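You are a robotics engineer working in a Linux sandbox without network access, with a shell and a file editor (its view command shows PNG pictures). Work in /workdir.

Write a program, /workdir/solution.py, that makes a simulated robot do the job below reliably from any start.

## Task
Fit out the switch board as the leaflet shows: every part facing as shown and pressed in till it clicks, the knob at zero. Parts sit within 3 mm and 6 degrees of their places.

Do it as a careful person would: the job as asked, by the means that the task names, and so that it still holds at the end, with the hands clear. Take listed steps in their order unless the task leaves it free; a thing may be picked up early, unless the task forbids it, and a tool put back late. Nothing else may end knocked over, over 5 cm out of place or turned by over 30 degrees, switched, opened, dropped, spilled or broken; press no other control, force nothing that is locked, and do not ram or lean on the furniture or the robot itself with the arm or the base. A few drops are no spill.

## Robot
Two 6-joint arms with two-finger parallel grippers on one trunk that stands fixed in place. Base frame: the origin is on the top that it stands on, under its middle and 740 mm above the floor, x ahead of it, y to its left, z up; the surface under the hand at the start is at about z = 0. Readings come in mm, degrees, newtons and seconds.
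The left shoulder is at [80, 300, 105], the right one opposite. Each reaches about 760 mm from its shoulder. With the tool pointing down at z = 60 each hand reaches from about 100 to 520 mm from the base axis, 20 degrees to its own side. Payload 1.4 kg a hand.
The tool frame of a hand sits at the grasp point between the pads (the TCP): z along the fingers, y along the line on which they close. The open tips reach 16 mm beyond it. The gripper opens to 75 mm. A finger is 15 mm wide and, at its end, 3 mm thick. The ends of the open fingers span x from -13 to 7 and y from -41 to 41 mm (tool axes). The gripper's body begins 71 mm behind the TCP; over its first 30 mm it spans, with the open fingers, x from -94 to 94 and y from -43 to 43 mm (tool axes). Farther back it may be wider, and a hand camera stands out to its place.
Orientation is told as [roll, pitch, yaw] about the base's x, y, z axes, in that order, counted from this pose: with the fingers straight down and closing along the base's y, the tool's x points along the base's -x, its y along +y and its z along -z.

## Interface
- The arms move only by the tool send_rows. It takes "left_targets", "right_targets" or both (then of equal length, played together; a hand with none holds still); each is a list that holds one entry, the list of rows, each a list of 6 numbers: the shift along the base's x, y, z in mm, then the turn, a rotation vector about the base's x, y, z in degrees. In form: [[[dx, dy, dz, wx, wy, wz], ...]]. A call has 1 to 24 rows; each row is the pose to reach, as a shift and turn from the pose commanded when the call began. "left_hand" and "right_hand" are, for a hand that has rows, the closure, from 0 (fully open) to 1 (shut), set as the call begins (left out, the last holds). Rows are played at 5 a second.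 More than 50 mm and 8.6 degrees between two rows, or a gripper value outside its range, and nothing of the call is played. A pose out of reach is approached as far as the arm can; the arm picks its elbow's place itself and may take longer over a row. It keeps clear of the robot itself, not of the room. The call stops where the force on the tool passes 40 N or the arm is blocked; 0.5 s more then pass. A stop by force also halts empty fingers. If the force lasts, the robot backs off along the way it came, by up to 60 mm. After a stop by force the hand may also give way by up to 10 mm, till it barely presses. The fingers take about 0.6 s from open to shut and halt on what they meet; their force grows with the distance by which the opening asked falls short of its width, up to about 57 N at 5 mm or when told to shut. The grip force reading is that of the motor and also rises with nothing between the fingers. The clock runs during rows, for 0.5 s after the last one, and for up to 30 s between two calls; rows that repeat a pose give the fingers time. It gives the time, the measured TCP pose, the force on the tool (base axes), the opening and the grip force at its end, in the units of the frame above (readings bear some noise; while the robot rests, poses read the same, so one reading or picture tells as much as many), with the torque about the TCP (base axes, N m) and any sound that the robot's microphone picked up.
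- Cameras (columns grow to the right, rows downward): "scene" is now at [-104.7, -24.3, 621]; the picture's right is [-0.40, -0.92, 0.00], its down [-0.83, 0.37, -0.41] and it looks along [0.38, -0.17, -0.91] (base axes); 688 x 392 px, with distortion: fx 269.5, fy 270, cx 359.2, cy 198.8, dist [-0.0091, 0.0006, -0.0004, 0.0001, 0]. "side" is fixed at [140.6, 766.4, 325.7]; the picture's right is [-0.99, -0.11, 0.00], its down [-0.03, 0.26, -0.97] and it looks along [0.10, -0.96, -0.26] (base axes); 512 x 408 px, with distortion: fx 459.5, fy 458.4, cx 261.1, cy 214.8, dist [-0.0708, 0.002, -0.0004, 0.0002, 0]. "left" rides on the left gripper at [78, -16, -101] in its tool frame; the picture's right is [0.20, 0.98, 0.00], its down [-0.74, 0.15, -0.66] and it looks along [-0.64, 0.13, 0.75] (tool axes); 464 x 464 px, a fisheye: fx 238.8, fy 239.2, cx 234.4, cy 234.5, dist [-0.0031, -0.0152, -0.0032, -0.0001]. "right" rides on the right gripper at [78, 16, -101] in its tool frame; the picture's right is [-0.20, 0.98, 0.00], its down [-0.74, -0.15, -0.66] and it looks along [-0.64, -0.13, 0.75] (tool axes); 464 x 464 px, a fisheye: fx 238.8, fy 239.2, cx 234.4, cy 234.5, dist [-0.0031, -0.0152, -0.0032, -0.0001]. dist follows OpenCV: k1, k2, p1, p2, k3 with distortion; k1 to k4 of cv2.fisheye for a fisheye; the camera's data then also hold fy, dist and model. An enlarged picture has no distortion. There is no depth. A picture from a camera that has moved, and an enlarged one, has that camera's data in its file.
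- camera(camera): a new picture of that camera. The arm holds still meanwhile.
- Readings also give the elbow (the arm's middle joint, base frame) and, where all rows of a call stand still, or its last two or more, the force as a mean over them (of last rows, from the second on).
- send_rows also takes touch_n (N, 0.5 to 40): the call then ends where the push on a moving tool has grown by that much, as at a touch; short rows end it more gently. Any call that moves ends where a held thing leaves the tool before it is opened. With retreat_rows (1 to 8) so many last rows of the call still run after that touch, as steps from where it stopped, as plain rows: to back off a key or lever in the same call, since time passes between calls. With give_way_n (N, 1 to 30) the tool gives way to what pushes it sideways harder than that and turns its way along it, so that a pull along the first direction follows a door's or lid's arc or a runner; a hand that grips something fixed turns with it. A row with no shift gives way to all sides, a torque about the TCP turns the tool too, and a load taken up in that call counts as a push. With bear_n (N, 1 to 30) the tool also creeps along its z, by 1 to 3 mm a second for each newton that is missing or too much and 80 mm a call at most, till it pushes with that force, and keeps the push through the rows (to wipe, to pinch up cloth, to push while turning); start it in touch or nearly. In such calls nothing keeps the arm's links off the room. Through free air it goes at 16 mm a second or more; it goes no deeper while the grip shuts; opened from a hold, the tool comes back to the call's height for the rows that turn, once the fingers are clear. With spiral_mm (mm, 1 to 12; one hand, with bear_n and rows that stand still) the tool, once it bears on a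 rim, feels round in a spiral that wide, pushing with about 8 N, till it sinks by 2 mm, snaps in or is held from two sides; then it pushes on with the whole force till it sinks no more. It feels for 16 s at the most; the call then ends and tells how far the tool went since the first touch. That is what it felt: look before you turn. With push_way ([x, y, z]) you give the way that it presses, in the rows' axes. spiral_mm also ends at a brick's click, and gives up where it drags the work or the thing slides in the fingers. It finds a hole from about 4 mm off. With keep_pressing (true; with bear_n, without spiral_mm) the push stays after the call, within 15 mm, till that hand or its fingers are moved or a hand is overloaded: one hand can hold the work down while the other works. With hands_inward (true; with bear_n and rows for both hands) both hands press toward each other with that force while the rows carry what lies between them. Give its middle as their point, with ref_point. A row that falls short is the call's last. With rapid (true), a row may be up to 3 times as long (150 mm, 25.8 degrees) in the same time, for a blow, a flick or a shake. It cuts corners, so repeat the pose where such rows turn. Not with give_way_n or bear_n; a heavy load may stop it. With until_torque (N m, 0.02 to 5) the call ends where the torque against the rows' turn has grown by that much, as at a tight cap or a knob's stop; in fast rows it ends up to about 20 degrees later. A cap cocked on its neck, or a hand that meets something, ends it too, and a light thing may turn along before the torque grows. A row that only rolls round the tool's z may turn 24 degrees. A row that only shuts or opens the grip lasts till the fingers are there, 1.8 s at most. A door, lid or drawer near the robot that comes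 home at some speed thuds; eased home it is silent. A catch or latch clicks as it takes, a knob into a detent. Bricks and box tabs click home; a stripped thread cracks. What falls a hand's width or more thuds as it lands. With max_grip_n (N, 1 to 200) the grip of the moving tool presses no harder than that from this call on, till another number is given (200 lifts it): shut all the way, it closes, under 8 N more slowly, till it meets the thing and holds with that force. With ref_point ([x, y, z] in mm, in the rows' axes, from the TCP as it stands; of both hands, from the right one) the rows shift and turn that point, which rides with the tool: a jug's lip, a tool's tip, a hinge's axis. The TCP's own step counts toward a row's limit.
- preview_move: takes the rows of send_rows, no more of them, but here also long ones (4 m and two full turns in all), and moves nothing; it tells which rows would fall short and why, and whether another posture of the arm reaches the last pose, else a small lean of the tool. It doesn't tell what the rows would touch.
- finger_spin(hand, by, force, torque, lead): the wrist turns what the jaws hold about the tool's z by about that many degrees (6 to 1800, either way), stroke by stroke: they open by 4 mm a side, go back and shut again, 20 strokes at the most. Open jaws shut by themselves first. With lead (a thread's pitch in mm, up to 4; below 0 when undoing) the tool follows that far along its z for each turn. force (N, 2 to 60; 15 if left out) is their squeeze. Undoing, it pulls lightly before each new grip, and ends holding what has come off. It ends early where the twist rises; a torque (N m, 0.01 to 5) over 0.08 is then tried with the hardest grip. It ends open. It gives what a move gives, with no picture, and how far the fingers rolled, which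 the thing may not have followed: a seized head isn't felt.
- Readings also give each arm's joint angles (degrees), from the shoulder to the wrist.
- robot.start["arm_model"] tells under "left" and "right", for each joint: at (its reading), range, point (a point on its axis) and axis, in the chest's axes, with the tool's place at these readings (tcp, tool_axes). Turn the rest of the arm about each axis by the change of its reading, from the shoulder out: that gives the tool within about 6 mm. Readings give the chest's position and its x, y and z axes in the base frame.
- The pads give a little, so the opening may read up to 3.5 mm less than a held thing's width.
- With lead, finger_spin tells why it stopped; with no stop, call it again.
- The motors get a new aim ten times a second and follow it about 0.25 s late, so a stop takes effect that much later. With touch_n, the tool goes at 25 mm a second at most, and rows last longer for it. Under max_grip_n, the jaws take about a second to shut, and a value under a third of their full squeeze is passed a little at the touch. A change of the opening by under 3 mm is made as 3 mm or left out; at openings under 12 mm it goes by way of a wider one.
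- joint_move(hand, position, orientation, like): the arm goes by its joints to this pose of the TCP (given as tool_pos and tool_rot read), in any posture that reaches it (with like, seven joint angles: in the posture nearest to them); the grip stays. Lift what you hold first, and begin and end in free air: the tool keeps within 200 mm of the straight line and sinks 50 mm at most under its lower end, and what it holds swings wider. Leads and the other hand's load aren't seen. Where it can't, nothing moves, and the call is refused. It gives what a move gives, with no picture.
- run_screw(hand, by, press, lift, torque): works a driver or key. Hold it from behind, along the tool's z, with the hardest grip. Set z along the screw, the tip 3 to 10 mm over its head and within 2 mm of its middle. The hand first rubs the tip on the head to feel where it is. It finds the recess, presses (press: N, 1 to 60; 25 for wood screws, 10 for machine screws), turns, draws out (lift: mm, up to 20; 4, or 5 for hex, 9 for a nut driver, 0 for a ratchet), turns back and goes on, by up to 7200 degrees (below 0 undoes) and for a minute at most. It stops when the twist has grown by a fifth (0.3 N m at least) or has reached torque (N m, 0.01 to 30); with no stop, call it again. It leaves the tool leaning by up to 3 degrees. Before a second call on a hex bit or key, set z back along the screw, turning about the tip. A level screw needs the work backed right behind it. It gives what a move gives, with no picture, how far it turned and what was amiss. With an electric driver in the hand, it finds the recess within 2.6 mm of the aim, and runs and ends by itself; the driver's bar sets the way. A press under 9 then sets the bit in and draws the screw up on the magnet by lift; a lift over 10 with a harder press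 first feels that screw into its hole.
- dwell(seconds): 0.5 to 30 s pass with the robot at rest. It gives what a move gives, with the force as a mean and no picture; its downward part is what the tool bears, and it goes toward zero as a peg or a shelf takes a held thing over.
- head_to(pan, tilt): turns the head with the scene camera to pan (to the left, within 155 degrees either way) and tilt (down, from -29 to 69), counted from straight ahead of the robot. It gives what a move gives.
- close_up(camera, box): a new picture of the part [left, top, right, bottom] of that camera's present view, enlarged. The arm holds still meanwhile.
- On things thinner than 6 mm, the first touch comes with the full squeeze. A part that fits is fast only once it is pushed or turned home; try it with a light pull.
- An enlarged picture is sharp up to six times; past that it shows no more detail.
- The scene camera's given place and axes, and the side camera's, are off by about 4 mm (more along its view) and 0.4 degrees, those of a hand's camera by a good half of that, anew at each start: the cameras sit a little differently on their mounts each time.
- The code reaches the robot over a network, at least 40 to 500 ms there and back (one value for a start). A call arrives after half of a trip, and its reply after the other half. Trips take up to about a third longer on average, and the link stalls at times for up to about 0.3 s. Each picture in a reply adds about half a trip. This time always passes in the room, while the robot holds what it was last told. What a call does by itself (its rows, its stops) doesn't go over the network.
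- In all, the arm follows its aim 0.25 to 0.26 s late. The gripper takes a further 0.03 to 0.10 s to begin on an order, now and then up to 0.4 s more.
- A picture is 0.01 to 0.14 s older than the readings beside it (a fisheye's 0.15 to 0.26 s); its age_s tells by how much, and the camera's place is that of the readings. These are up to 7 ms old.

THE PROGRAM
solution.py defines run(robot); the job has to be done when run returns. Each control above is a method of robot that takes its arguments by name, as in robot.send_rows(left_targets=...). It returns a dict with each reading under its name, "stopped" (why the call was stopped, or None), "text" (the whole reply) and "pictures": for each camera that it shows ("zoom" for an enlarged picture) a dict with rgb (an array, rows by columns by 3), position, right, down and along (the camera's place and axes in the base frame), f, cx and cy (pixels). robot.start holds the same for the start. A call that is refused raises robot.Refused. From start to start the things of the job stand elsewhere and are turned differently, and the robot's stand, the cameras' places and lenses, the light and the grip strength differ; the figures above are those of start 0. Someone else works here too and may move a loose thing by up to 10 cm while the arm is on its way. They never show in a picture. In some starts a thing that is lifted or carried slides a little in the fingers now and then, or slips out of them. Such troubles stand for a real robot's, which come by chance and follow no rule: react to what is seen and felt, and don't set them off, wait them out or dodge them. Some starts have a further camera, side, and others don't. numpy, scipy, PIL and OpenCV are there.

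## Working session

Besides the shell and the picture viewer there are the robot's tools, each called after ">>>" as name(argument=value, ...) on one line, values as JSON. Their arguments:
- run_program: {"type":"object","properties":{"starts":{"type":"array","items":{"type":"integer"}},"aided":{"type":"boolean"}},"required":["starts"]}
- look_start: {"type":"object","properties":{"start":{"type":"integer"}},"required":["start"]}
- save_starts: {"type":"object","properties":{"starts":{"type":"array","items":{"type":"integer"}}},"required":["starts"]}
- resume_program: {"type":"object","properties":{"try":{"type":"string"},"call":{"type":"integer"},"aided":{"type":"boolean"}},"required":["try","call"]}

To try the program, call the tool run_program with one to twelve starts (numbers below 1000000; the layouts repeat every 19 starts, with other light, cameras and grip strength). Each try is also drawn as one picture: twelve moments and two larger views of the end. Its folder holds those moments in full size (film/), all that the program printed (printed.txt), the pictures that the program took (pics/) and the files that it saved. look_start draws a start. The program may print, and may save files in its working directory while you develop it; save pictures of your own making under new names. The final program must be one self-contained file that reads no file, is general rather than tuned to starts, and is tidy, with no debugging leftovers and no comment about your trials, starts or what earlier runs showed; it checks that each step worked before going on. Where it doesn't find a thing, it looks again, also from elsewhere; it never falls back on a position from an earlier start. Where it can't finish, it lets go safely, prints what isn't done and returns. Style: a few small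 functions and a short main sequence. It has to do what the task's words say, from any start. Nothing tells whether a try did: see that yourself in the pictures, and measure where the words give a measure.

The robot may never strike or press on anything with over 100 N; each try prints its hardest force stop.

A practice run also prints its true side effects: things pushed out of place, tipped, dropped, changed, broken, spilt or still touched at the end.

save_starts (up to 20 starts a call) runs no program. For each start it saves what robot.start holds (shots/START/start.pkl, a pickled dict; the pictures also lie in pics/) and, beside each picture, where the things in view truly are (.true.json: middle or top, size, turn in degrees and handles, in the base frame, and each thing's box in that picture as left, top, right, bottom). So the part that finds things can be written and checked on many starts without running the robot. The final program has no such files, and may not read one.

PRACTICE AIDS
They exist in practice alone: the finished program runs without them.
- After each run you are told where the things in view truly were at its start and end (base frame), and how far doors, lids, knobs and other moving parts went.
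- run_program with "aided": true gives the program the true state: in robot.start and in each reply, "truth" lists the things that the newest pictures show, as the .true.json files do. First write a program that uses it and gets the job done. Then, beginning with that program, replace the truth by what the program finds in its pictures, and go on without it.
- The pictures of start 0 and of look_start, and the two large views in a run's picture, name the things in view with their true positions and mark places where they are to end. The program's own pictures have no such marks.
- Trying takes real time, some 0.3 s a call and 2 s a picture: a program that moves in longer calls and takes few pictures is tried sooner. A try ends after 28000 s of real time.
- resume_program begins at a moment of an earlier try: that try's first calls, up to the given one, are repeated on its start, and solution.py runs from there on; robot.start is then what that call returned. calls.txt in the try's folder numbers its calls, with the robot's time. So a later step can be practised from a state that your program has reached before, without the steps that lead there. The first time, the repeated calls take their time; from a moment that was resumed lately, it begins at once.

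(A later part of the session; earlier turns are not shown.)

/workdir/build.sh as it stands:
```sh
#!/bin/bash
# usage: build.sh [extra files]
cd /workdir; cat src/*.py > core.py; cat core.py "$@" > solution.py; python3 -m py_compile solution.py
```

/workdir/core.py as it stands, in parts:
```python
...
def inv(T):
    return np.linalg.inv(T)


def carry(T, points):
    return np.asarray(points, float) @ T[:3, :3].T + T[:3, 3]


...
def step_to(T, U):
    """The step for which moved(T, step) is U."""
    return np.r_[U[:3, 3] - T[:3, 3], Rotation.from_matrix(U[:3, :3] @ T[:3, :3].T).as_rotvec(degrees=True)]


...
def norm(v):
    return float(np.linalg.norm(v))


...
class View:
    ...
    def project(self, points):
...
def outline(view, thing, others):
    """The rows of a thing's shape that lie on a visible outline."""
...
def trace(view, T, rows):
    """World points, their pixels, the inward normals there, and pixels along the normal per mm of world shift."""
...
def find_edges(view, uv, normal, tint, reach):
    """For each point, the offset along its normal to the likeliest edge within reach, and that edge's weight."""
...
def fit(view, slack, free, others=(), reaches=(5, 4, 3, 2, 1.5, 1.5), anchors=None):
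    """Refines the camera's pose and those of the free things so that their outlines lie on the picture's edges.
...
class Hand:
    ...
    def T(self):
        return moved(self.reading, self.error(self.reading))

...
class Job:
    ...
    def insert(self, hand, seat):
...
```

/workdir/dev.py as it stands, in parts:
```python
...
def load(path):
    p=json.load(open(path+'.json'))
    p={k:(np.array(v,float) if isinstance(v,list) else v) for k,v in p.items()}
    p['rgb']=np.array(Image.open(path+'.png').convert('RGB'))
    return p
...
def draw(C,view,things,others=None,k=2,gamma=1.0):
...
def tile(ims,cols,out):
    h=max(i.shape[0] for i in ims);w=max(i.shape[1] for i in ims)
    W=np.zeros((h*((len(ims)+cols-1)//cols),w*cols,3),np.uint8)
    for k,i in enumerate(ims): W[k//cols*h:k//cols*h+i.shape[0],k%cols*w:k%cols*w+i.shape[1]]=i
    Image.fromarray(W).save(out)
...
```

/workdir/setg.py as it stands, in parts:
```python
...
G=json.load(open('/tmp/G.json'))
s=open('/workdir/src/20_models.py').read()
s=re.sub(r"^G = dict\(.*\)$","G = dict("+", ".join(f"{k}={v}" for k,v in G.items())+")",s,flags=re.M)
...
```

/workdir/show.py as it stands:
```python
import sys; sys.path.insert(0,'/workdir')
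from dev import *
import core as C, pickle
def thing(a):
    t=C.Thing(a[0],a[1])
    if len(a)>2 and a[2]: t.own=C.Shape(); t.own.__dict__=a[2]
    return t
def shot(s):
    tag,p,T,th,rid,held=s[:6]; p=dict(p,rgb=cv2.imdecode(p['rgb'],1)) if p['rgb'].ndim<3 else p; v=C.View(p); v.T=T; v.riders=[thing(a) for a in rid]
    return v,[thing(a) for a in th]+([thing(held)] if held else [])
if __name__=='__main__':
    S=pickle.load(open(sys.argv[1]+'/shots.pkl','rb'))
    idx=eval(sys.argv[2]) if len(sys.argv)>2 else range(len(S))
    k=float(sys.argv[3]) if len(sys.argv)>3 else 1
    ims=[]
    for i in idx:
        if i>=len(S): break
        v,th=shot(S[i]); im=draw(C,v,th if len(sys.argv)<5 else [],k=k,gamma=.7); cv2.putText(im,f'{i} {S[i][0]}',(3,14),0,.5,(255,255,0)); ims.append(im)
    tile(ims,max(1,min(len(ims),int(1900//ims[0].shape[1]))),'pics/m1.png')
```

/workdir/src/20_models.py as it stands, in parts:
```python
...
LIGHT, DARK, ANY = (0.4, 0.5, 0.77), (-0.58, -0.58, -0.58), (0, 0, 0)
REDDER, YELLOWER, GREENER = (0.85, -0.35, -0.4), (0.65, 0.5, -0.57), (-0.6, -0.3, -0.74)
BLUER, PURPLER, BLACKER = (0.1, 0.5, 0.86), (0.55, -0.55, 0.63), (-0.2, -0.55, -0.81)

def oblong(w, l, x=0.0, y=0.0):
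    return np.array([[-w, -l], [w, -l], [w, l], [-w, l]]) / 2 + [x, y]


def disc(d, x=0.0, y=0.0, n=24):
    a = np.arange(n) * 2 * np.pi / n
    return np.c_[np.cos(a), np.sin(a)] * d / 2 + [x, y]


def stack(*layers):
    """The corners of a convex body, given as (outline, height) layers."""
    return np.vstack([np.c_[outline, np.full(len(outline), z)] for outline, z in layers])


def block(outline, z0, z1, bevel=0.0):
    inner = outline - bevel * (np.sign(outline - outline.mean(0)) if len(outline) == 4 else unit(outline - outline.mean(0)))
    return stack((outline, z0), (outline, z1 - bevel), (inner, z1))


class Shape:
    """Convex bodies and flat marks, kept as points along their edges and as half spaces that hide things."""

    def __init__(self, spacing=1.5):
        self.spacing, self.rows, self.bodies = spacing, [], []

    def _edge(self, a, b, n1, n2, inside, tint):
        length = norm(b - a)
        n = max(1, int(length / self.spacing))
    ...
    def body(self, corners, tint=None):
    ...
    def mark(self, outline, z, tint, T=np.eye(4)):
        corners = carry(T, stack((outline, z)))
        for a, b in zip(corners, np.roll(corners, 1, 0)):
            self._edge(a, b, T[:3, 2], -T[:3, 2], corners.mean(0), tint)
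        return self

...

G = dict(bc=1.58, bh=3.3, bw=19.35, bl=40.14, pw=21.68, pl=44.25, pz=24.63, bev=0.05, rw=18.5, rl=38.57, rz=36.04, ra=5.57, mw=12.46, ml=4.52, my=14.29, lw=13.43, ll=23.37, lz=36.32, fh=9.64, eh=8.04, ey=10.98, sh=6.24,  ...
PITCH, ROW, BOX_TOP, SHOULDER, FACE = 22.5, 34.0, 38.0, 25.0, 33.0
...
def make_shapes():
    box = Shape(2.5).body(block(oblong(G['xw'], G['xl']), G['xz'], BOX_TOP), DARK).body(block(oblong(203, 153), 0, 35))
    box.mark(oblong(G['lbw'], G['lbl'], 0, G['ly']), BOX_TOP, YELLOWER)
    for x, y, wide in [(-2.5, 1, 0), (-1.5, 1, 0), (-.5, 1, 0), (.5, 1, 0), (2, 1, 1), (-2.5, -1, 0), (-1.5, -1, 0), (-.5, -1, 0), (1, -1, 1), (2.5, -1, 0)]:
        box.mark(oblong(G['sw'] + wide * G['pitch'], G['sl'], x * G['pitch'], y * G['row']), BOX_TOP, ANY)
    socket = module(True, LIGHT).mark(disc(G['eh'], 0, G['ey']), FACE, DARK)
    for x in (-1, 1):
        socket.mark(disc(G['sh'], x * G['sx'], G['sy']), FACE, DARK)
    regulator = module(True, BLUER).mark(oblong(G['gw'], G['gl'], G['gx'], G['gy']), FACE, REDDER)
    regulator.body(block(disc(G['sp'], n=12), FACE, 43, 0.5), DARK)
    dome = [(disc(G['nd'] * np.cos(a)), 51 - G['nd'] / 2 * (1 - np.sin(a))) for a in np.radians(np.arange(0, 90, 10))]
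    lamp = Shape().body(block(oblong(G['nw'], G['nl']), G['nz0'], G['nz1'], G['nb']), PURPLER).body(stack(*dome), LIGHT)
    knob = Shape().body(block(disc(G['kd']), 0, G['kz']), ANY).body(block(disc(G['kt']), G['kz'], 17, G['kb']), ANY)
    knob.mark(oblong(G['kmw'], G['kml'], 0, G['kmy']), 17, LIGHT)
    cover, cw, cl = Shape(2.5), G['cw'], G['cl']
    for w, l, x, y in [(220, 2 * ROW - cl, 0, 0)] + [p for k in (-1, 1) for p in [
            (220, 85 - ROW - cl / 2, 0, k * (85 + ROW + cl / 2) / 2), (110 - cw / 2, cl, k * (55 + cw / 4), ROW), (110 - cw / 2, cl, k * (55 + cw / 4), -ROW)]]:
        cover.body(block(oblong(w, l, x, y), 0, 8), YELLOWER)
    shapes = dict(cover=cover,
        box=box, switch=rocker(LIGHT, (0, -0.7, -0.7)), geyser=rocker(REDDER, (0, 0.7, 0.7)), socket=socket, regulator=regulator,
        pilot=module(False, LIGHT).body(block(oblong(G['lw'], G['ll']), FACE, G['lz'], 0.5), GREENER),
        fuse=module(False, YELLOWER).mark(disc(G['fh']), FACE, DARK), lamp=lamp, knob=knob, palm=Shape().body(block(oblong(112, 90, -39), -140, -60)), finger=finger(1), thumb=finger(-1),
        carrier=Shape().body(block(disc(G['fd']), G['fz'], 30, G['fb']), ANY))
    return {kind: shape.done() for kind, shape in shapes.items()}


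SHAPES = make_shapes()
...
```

View /workdir/pics/m1.png

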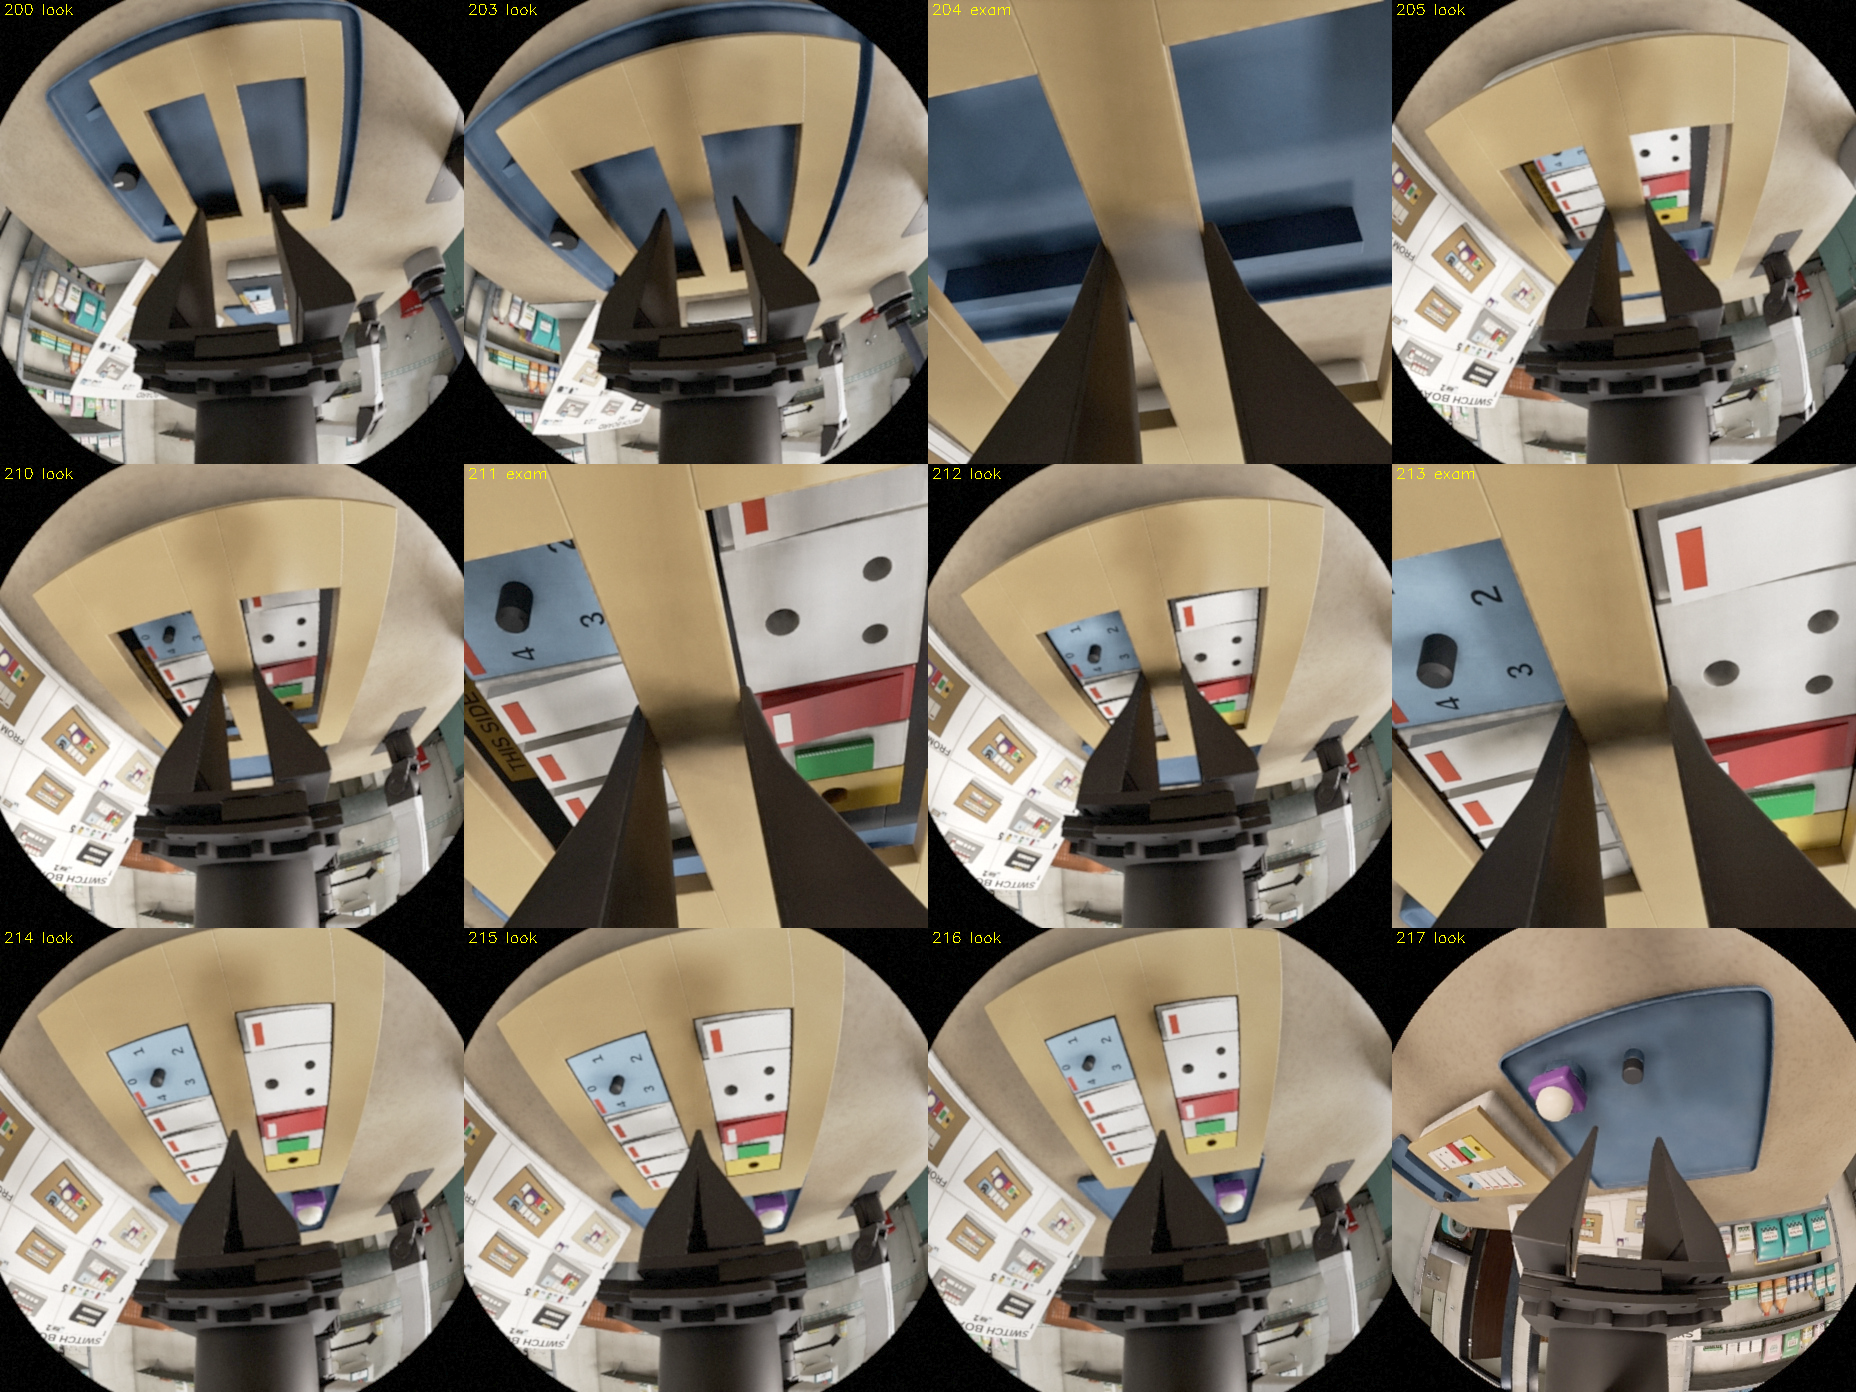

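```bash
cd /workdir && python3 show.py runs/014_start7 "[220,227,229,231,234,237,239,241,244,245,249,267]" 1 raw; sed -n '/^lamp/,$p' runs/014_start7/printed.txt | head -30; sed -n '/^carrier/,/^lamp/p' runs/014_start26/printed.txt | tail -n +80 | grep -v '#'
```

```text
lamp 1 -1
  hand left 14.0 180.0
    #241 look 0.51 [ 0.79  3.08 -1.63 -0.4  -0.01  0.39]
   match 0.53 148
    #242 look 0.43 [-1.15  0.7  -0.71 -0.78 -0.73 -0.05]
   align [ 0.14  0.18  1.62  0.62  0.95 -1.05]
   match 0.51 145
    #243 look 0.47 [ 0.42 -0.23 -0.16  0.79  0.59  0.49]
   down [-0.58  0.68  0.34 -0.82 -0.6  -0.28]
   width 41.3
    #244 examine 0.36 [-1.84  0.23  4.83 -0.15  2.64  0.5 ] cam [-0.67  0.1   0.24] sq [ 0.23 -0.14  0.51]
    #245 look 0.71 [ 0.56 -1.49 -0.05 -0.7  -0.33  0.13]
    #246 look 0.73 [ 0.37  0.34 -1.67  0.22  0.1   0.05]
    #247 examine 0.4 [-0.65  0.15 -0.7  -0.12 -0.43 -0.17] cam [-0.23  0.21  0.02] sq [ 0.37 -0.26  0.34]
   align [ 0.75 -1.14 -2.35  0.66  0.27 -0.21]
    #248 look 0.73 [ 0.11 -0.09 -0.23 -0.05  0.    0.02]
    #249 examine 0.38 [-0.51  0.01 -0.02 -0.07 -1.01  0.12] cam [-0.21  0.15  0.04] sq [ 0.38 -0.33  0.45]
   align [ 1.06 -0.1  -0.16  0.99  0.05  0.05]
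    #250 look 0.69 [ 0.64 -0.17 -0.44 -0.11 -0.1   0.02]
    #251 examine 0.38 [ 0.49 -0.38 -0.28  0.57  0.7   0.02] cam [-0.08  0.02  0.02] sq [-0.    0.24  0.47]
   align [-0.32  1.69  0.23 -0.5  -0.54  0.03]
    #252 look 0.7 [ 0.06  0.1  -0.38 -0.02  0.01  0.  ]
    #253 examine 0.39 [-0.62  0.46  0.31 -0.66 -0.89 -0.11] cam [ 0.05 -0.11  0.07] sq [ 0.46 -0.42  0.36]
   align [ 0.31  0.95  0.27  0.77  0.67 -0.26]
    #254 look 0.72 [ 0.31 -0.19  0.37 -0.01  0.02  0.04]
    #255 examine 0.37 [-0.49 -0.41 -0.46  0.64 -1.48  0.09] cam [-0.2   0.12  0.06] sq [0.04 0.21 0.45]
   align [-0.49 -1.1  -1.42  1.88 -0.4   0.26]
    #256 look 0.69 [ 0.24  0.12 -0.12 -0.1   0.05  0.01]
    #257 examine 0.38 [ 0.7   0.16  0.44 -0.22  1.79 -0.06] cam [-0.21  0.15  0.04] sq [0.2  0.   0.38]
   align [-0.28 -0.47  1.   -1.94  0.02  0.07]
   in [-0.79  0.24 -4.24  0.17  0.35 -0.07] [ 1.5 -1.7  7.6]
MISHAP the carrier doesn't go in
knob 2 1
  hand right 14.000000000000027 -75.00000000000001
   match 0.69 89
   align [-0.05  0.06 -2.69 -1.58 -0.14  0.36]
   match 0.82 90
   down [-1.75 -0.12 -0.47 -0.95  0.41 -1.64]
   width 25.8
   align [-0.62  3.24  1.91  0.27  0.25  0.12]
   align [-0.75 -1.19 -1.24 -0.25  0.22 -0.42]
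   align [-1.45 -0.44  0.4  -0.03 -0.16 -0.06]
   align [ 0.26 -0.18  0.05  0.13  0.13  0.09]
   in [ 0.06 -0.23 -0.59  0.12  0.35  0.11] [-0.2 -0.2  3.3]
   push 10 [ 1.61  0.28  0.87  0.38 -0.2   0.15] [ 0.3  0.4 12.3]
   push 15 [ 2.53  0.76  1.43  0.55 -0.47  0.09] [ 1.2 -0.3 15.8]
   >> 824.6 heard: snap
   push 20 [ 3.24  0.86  3.21  0.73 -0.73  0.12] [-0.1  0.8 19.4]
  clicked 1
lamp 1 -1
```

View /workdir/pics/m1.png

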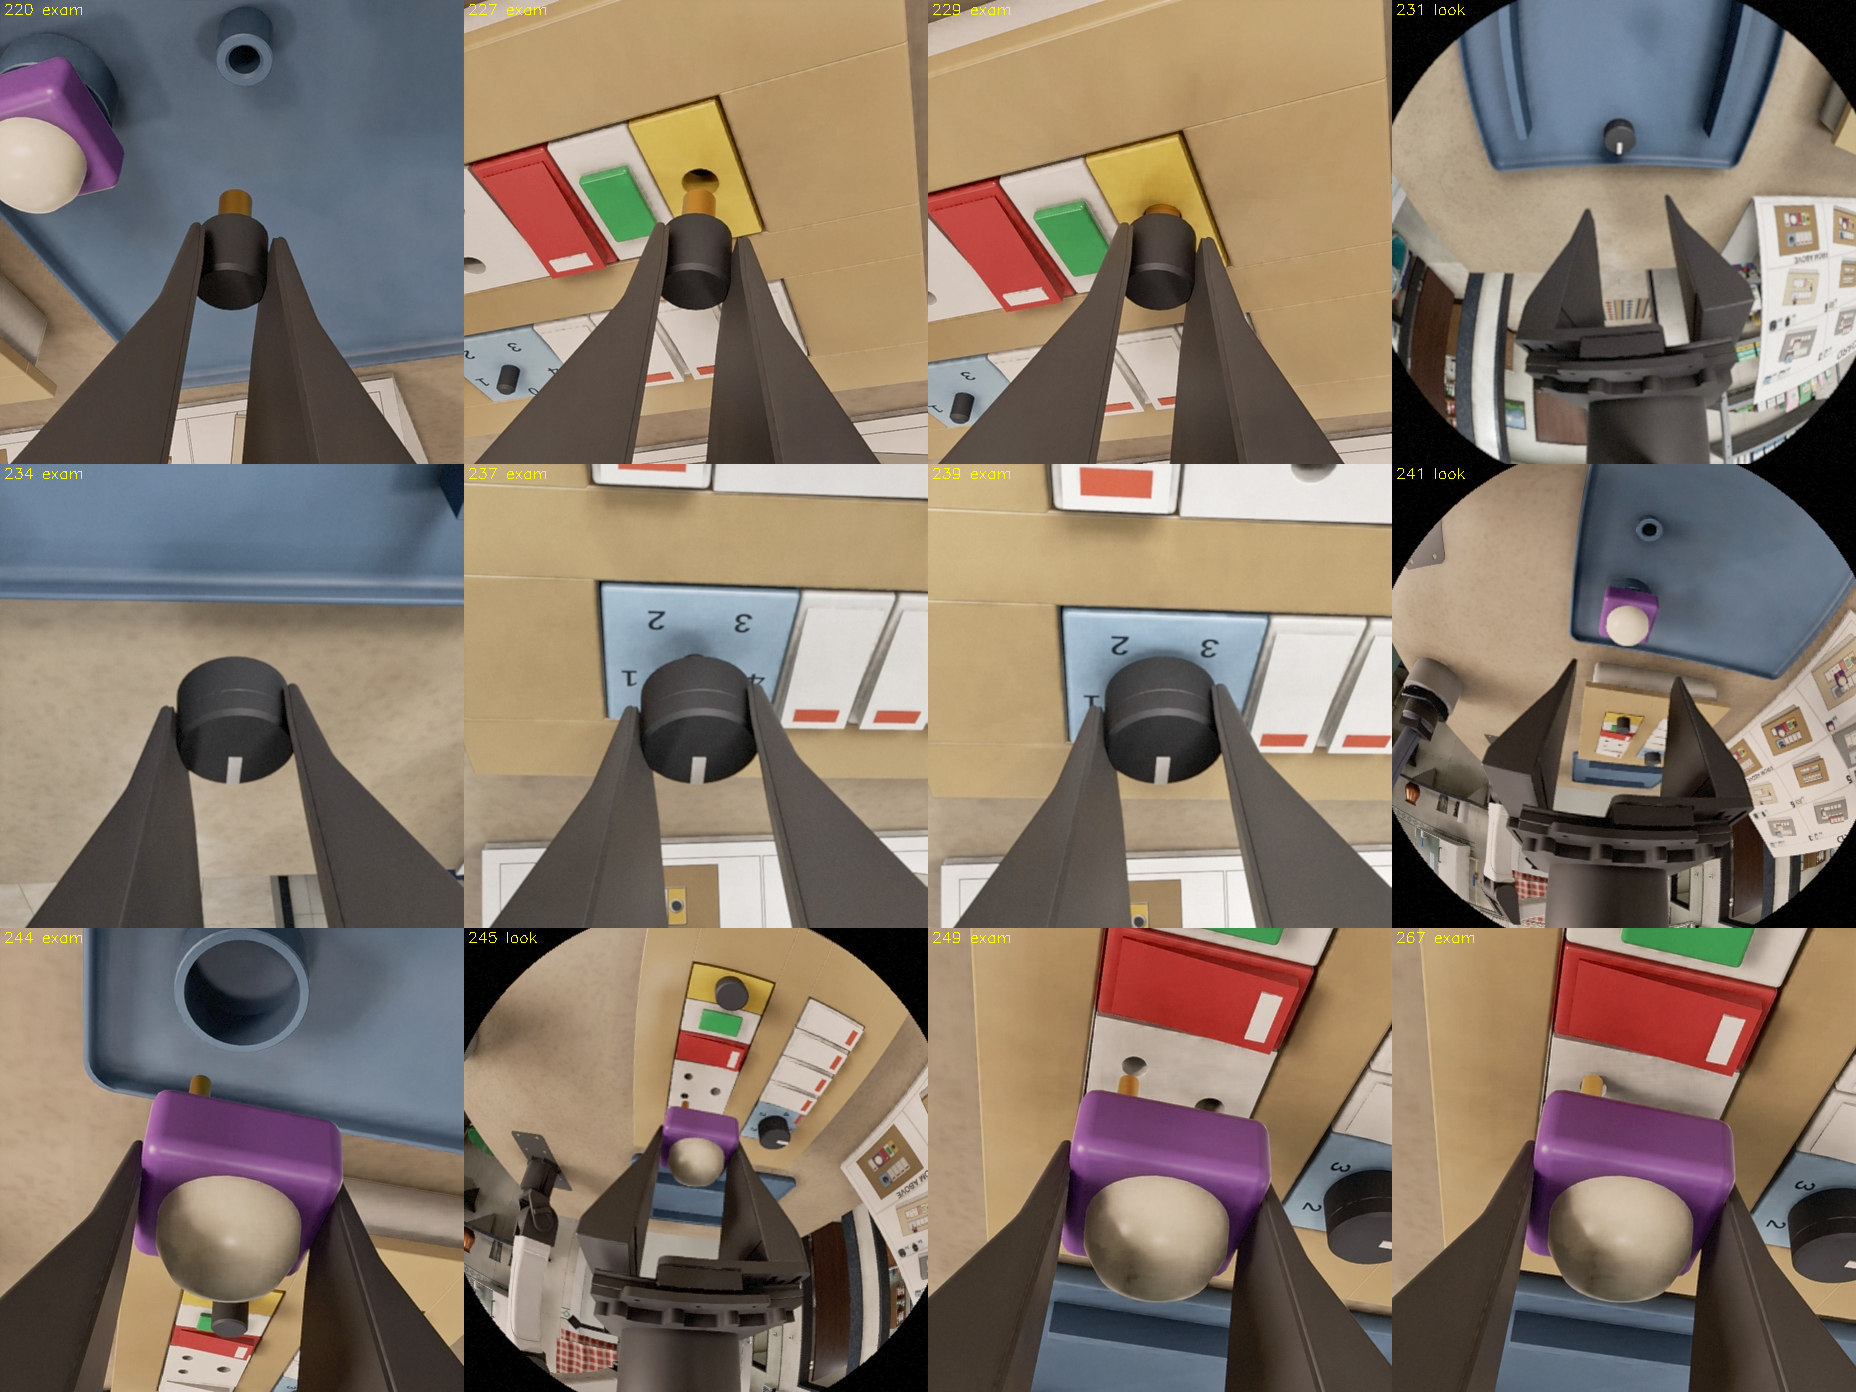

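```bash
cd /workdir && python3 - <<'EOF'
s=open('src/20_models.py').read()
s=s.replace('''class Shape:''','''def ball(width, height, n):
    return stack(*[(disc(width * np.cos(a), n=4 * n), height / 2 * np.sin(a)) for a in np.linspace(-np.pi / 2, np.pi / 2, 2 * n + 1)])


class Shape:''',1)
old=s[s.index("    dome = ["):s.index("    knob = Shape()")]
new='''    core = block(oblong(G['nw'] - 2 * G['nb'], G['nl'] - 2 * G['nb']), G['nz0'] + G['nb'], G['nz1'] - G['nb'])
    lamp = Shape().body((core[:, None] + ball(2 * G['nb'], 2 * G['nb'], 3)).reshape(-1, 3), PURPLER)
    lamp.body(ball(G['nd'], 2 * G['nh'], 6) + [0, 0, 51 - G['nh']], LIGHT)
    for d, x, y in [(G['npe'], 0, 11), (G['np'], -9.5, -11), (G['np'], 9.5, -11)]:
        lamp.body(stack((disc(d - 2 * G['npc'], x, y, 12), 0), (disc(d, x, y, 12), G['nph']), (disc(d, x, y, 12), G['nz0'])), BRASS)
    carrier = Shape().body(block(disc(G['fd']), G['fz'], 30, G['fb']), ANY)
    carrier.body(stack((disc(G['fp'] - 2 * G['fpc'], n=16), 0), (disc(G['fp'], n=16), G['fph']), (disc(G['fp'], n=16), G['fz'])), BRASS)
'''
s=s.replace(old,new)
s=s.replace("carrier=Shape().body(block(disc(G['fd']), G['fz'], 30, G['fb']), ANY))","carrier=carrier)")
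s=s.replace("nz0=17.0, nz1=35.0, nb=2.0, nd=32.22","nz0=14.0, nz1=36.0, nb=3.0, nd=32.0, nh=14.0, npe=7.0, np=5.0, npc=0.8, nph=1.5, fp=8.4, fpc=1.0, fph=1.5, cW=220.0, cL=170.0, cb=0.2, cz=8.0")
s=s.replace("BLUER, PURPLER, BLACKER = (0.1, 0.5, 0.86), (0.55, -0.55, 0.63), (-0.2, -0.55, -0.81)","BLUER, PURPLER, BRASS = (0.1, 0.5, 0.86), ANY, (0.7, 0, -0.7)")
old=s[s.index("    cover, cw, cl"):s.index("    shapes = dict(")]
new='''    cover, cw, cl, W, L = Shape(2.5), G['cw'], G['cl'], G['cW'], G['cL'] / 2
    for w, l, x, y in [(W, 2 * ROW - cl, 0, 0)] + [p for k in (-1, 1) for p in [
            (W, L - ROW - cl / 2, 0, k * (L + ROW + cl / 2) / 2), ((W - cw) / 2, cl, k * (W + cw) / 4, ROW), ((W - cw) / 2, cl, k * (W + cw) / 4, -ROW)]]:
        cover.body(block(oblong(w, l, x, y), 0, G['cz']), ANY)
'''
s=s.replace(old,new)
open('src/20_models.py','w').write(s)
EOF
./build.sh exp/common.py exp/aid.py exp/trace.py; cat setg.py; cat > ba2.py <<'EOF'
import sys,time; sys.path.insert(0,'/workdir')
from dev import *
import core as C,pickle
from show import shot
from scipy.spatial import cKDTree
np.set_printoptions(precision=2,suppress=True,linewidth=150)
def bundle(items,kind,keys,rounds):
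    # items: (view, thing, others, slack, anchor)
    for reach in rounds:
        S0=C.make_shapes()[kind]; C.SHAPES[kind]=S0; D={}
        for k in keys:
            C.G[k]+=0.1; S1=C.make_shapes()[kind]; C.G[k]-=0.1
            a,b=S0.rows,S1.rows
            f=lambda r:np.c_[r[:,0],3*np.abs(r[:,1]),3*(r[:,2]+r[:,3])]
            j=cKDTree(f(b)).query(f(a))[1]; d=b[j,0]-a[:,0]; d-=a[:,1]*np.sum(d*a[:,1],1)[:,None]
            d[np.linalg.norm(d,axis=1)>0.35]=0; D[k]=d/0.1
        tree=cKDTree(S0.rows.reshape(-1,18))
        H=np.eye(len(keys))*2; g=np.zeros(len(keys)); ms=[]
        for v,t,others,sl_,anc in items:
            C.fit(v,C.FIXED,{t:sl_},others,(reach,reach),{t:anc}); ms.append(t.match)
            rows=C.outline(v,t,others)
            if not len(rows): continue
            idx=tree.query(rows.reshape(-1,18))[1]
            P,uv,n,sl=C.trace(v,t.T,rows); o,w=C.find_edges(v,uv,n,rows[:,5],reach)
            Jg=np.stack([np.sum(sl*(D[k][idx]@t.T[:3,:3].T),1) for k in keys],1)
            J=np.c_[Jg,sl,np.radians(np.cross(P-t.T[:3,3],sl))]; w=w/(1+(o/(.5*reach))**2)**2
            A=J.T@(J*w[:,None]);b=J.T@(w*o);n=len(keys);pr=(0.4*reach/sl_)**2;b[n:]+=pr*C.step_to(t.T,anc)
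            K=A[:n,n:]@np.linalg.inv(A[n:,n:]+np.diag(pr))
            H+=A[:n,:n]-K@A[n:,:n];g+=b[:n]-K@b[n:]
        d=np.linalg.solve(H,g)
        for k,x in zip(keys,d): C.G[k]=round(max(0.05,C.G[k]+float(np.clip(x,-1,1))),2)
        print(reach,np.mean(ms).round(3),np.abs(d).max().round(2),end=' | ',flush=True)
    C.SHAPES.update(C.make_shapes()); print('\n',np.array(ms))
    sd=np.sqrt(np.diag(np.linalg.inv(H)))
    print(' '.join(f'{k}={C.G[k]}({s:.2f})' for k,s in zip(keys,sd)))
def collect(run,idx,kind):
    S=pickle.load(open(f'runs/{run}/shots.pkl','rb')); out=[]
    for i in idx:
        v,th=shot(S[i]); held=S[i][0]=='exam'
        t=th[-1] if held else [t for t in th if t.kind==kind][0]
        assert t.kind==kind
        out.append((v,t,[o for o in th if o is not t],np.array([4,4,4,2,2,2.]) if held else np.array([2,2,2,.3,.3,2.]),t.T.copy()))
    return out
if __name__=='__main__':
    kind=sys.argv[1]; keys=sys.argv[2].split(','); items=sum((collect(r,i,kind) for r,i in eval(sys.argv[3])),[])
    bundle(items,kind,keys,eval(sys.argv[4]))
    json.dump(C.G,open('/tmp/G.json','w'))
    ims=[]
    for v,t,o,_,_ in items[:8]:
        im=draw(C,v,[t],o+[t],k=2,gamma=.7); u,w=(2*v.project(C.carry(t.T,[0,0,15]))).astype(int).clip(230,698); ims.append(im[w-230:w+230,u-230:u+230])
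    tile(ims,4,'pics/m1.png')
EOF
for s in 0 26; do grep -n -A8 -E '^(lamp|knob|carrier)' runs/014_start$s/printed.txt | grep -E 'lamp|knob|carrier|#' | cut -c1-40 | tr '\n' ' '; echo; done
python3 ba2.py lamp nz0,nz1,nb,nd,nh,np,npc,nph "[('014_start7',[244,249,241,242,243,218,219,267]),('014_start26',[265,271,273]),('014_start0',[280,286])]" "(12,12,10,10,8,8,6,6,4,4,3,3,2,2)"
```

```text
import json,re
G=json.load(open('/tmp/G.json'))
s=open('/workdir/src/20_models.py').read()
s=re.sub(r"^G = dict\(.*\)$","G = dict("+", ".join(f"{k}={v}" for k,v in G.items())+")",s,flags=re.M)
open('/workdir/src/20_models.py','w').write(s)
423:carrier -2.5 -1 428-    #195 look 0.4 [ 1.84 -0.11 -4.3  431-    #196 look 0.47 [-0.26 -2.02  2.0 529:knob 2 1 533-    #238 look 0.68 [ 1.68  0.43 -7.4 536-    #239 look 0.73 [-0.03  0.28  5.3 572:lamp 1 -1 575-    #250 look 0.63 [-0.69 -2.06 -2.4 578-    #251 look 0.62 [-0.39 -0.39 -0.9 
398:carrier -2.5 -1 400-    #188 look 0.42 [-2.32 -0.01  2.2 402-    #189 look 0.39 [ 3.37 -1.55 -5.6 404-    #190 look 0.4 [ 0.09 -0.07 -0.5  479:knob 2 1 481-    #238 look 0.67 [ 2.22  1.02  0.6 483-    #239 look 0.82 [-0.38 -1.03  2.1 486-    #240 look 0.83 [ 0.38 -0.25 -0.4 512:lamp 1 -1 514-    #254 look 0.41 [ 1.36  0.68 -3.7 517-    #255 look 0.35 [-0.95 -0.9  -0.3 519-    #256 look 0.37 [ 0.11  0.86 -0.2 
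12 0.449 1.58 | 12 0.496 1.13 | 10 0.587 0.48 | 10 0.629 0.29 | 8 0.66 0.47 | 8 0.664 0.21 | 6 0.674 0.16 | 6 0.678 0.2 | 4 0.687 0.13 | 4 0.691 0.1 | 3 0.694 0.1 | 3 0.696 0.1 | 2 0.694 0.09 | 2 0.693 0.09 | 
 [0.64 0.78 0.81 0.8  0.66 0.71 0.65 0.74 0.67 0.7  0.67 0.54 0.65]
nz0=13.63(0.08) nz1=33.37(0.10) nb=4.11(0.10) nd=32.25(0.09) nh=14.46(0.21) np=4.74(0.10) npc=0.05(0.08) nph=0.69(0.71)
```

View /workdir/pics/m1.png

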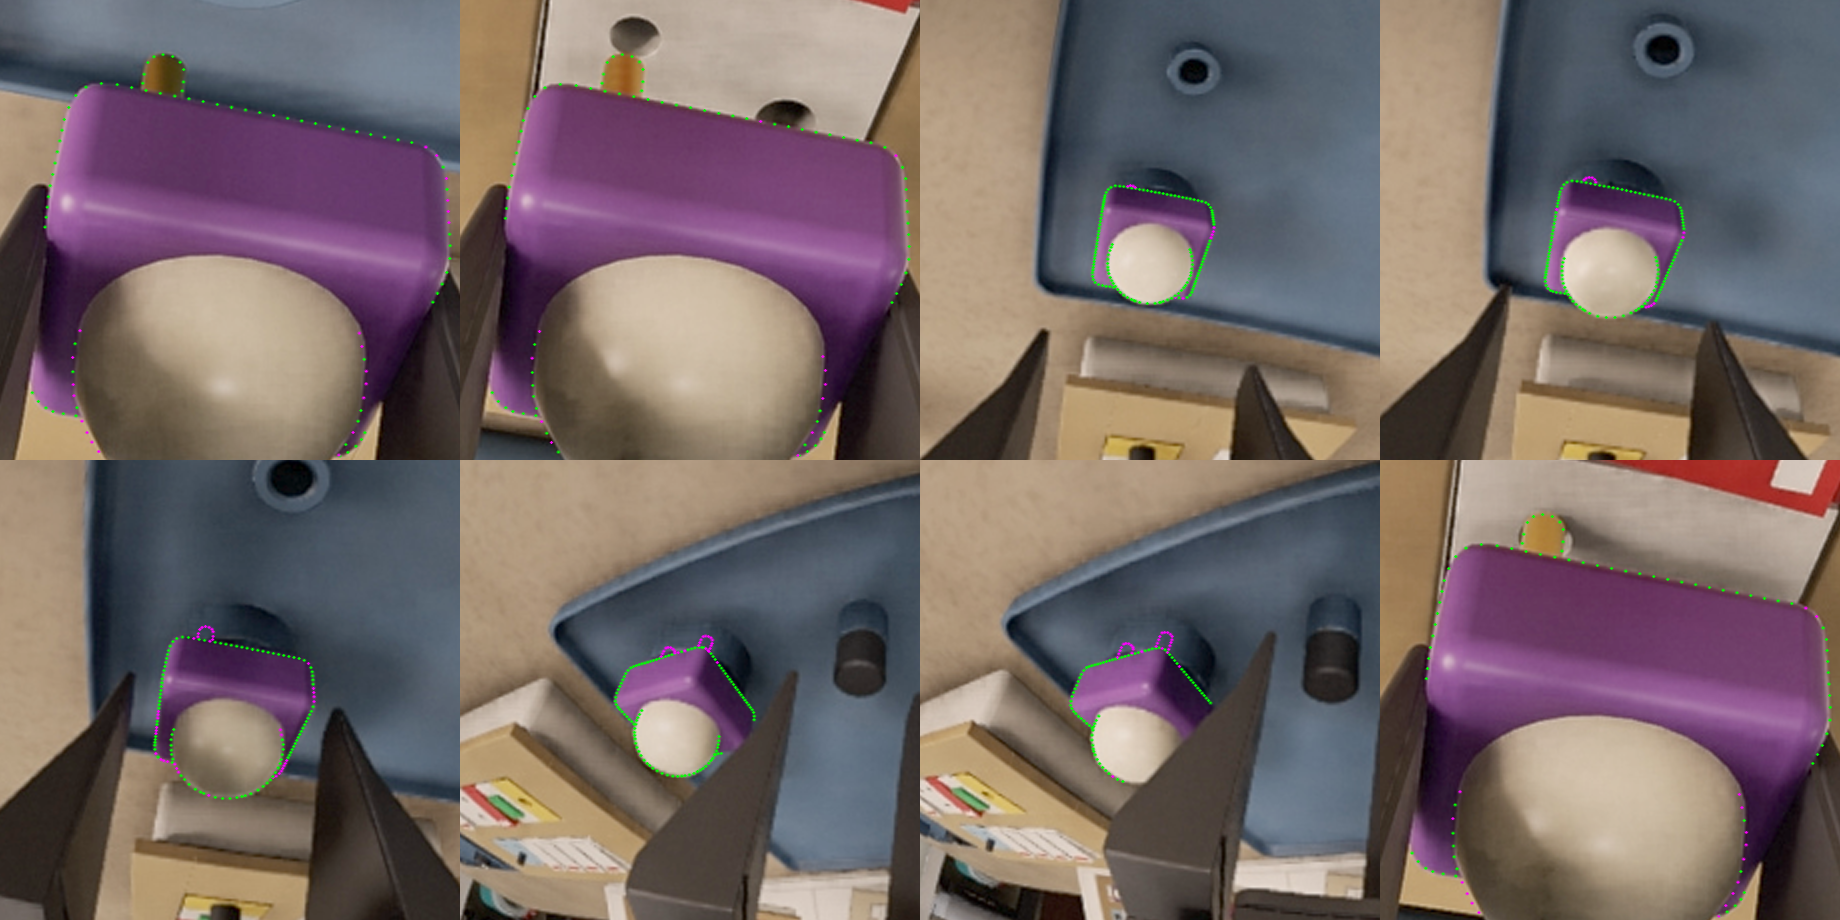

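```bash
cd /workdir && python3 setg.py && python3 - <<'EOF'
s=open('src/20_models.py').read()
s=s.replace("[0, 0, 51 - G['nh']], LIGHT)","[0, 0, 51 - G['nh']], LIGHT).mark(disc(G['ndb'], n=32), G['nz1'], LIGHT)")
s=s.replace("cz=8.0","cz=8.0, ndb=32.2")
open('src/20_models.py','w').write(s)
EOF
./build.sh; python3 ba2.py lamp nz0,nz1,nb,nd,nh,np,npc,ndb,nw,nl "[('014_start7',[244,249,241,242,243,218,219,267]),('014_start26',[265,271,273,254,255]),('014_start0',[280,286])]" "(8,8,6,6,4,4,3,3,2,2)"; cp pics/m1.png pics/m2.png; python3 setg.py; ./build.sh
python3 ba2.py carrier fd,fz,fb,fp,fpc,fph "[('014_start7',[220,227,223,225]),('014_start26',[192,195,199,201])]" "(10,8,6,6,4,4,3,3,2,2)";  cp pics/m1.png pics/m3.png; python3 setg.py; ./build.sh
python3 ba2.py knob kd,kt,kz,kb,kmw,kml,kmy "[('014_start7',[234,237,231,232]),('014_start26',[238,239,240]),('014_start7',[233,239])]" "(8,6,6,4,4,3,3,2,2)"; python3 -c "
from PIL import Image
import numpy as np
a=[np.array(Image.open(f'pics/m{i}.png'))[:460] for i in (2,3,1)]
Image.fromarray(np.vstack(a)).save('pics/m4.png')"
```

```text
8 0.621 0.42 | 8 0.696 0.19 | 6 0.727 0.11 | 6 0.729 0.11 | 4 0.738 0.22 | 4 0.74 0.12 | 3 0.741 0.09 | 3 0.741 0.09 | 2 0.741 0.16 | 2 0.741 0.08 | 
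 [0.69 0.81 0.82 0.82 0.7  0.75 0.69 0.79 0.73 0.75 0.73 0.74 0.75 0.65 0.69]
nz0=13.74(0.12) nz1=33.26(0.08) nb=4.03(0.10) nd=32.32(0.10) nh=14.75(0.20) np=4.74(0.10) npc=0.05(0.10) ndb=31.96(0.10) nw=40.02(0.18) nl=41.92(0.11)
10 0.612 0.47 | 8 0.628 0.22 | 6 0.634 0.17 | 6 0.632 0.08 | 4 0.635 0.07 | 4 0.637 0.04 | 3 0.648 0.04 | 3 0.64 0.04 | 2 0.66 0.04 | 2 0.658 0.02 | 
 [0.91 0.56 0.56 0.56 0.94 0.57 0.59 0.58]
fd=16.91(0.27) fz=13.98(0.32) fb=0.91(0.30) fp=8.01(0.17) fpc=0.74(0.49) fph=0.8(0.39)
8 0.801 1.52 | 6 0.858 0.83 | 6 0.875 0.12 | 4 0.877 0.07 | 4 0.877 0.02 | 3 0.878 0.06 | 3 0.878 0.03 | 2 0.878 0.04 | 2 0.879 0.04 | 
 [0.92 0.92 0.85 0.89 0.77 0.88 0.88 0.87 0.93]
kd=26.69(0.21) kt=26.87(0.21) kz=5.62(0.71) kb=1.44(0.19) kmw=3.15(0.07) kml=11.0(0.26) kmy=6.77(0.21)
```

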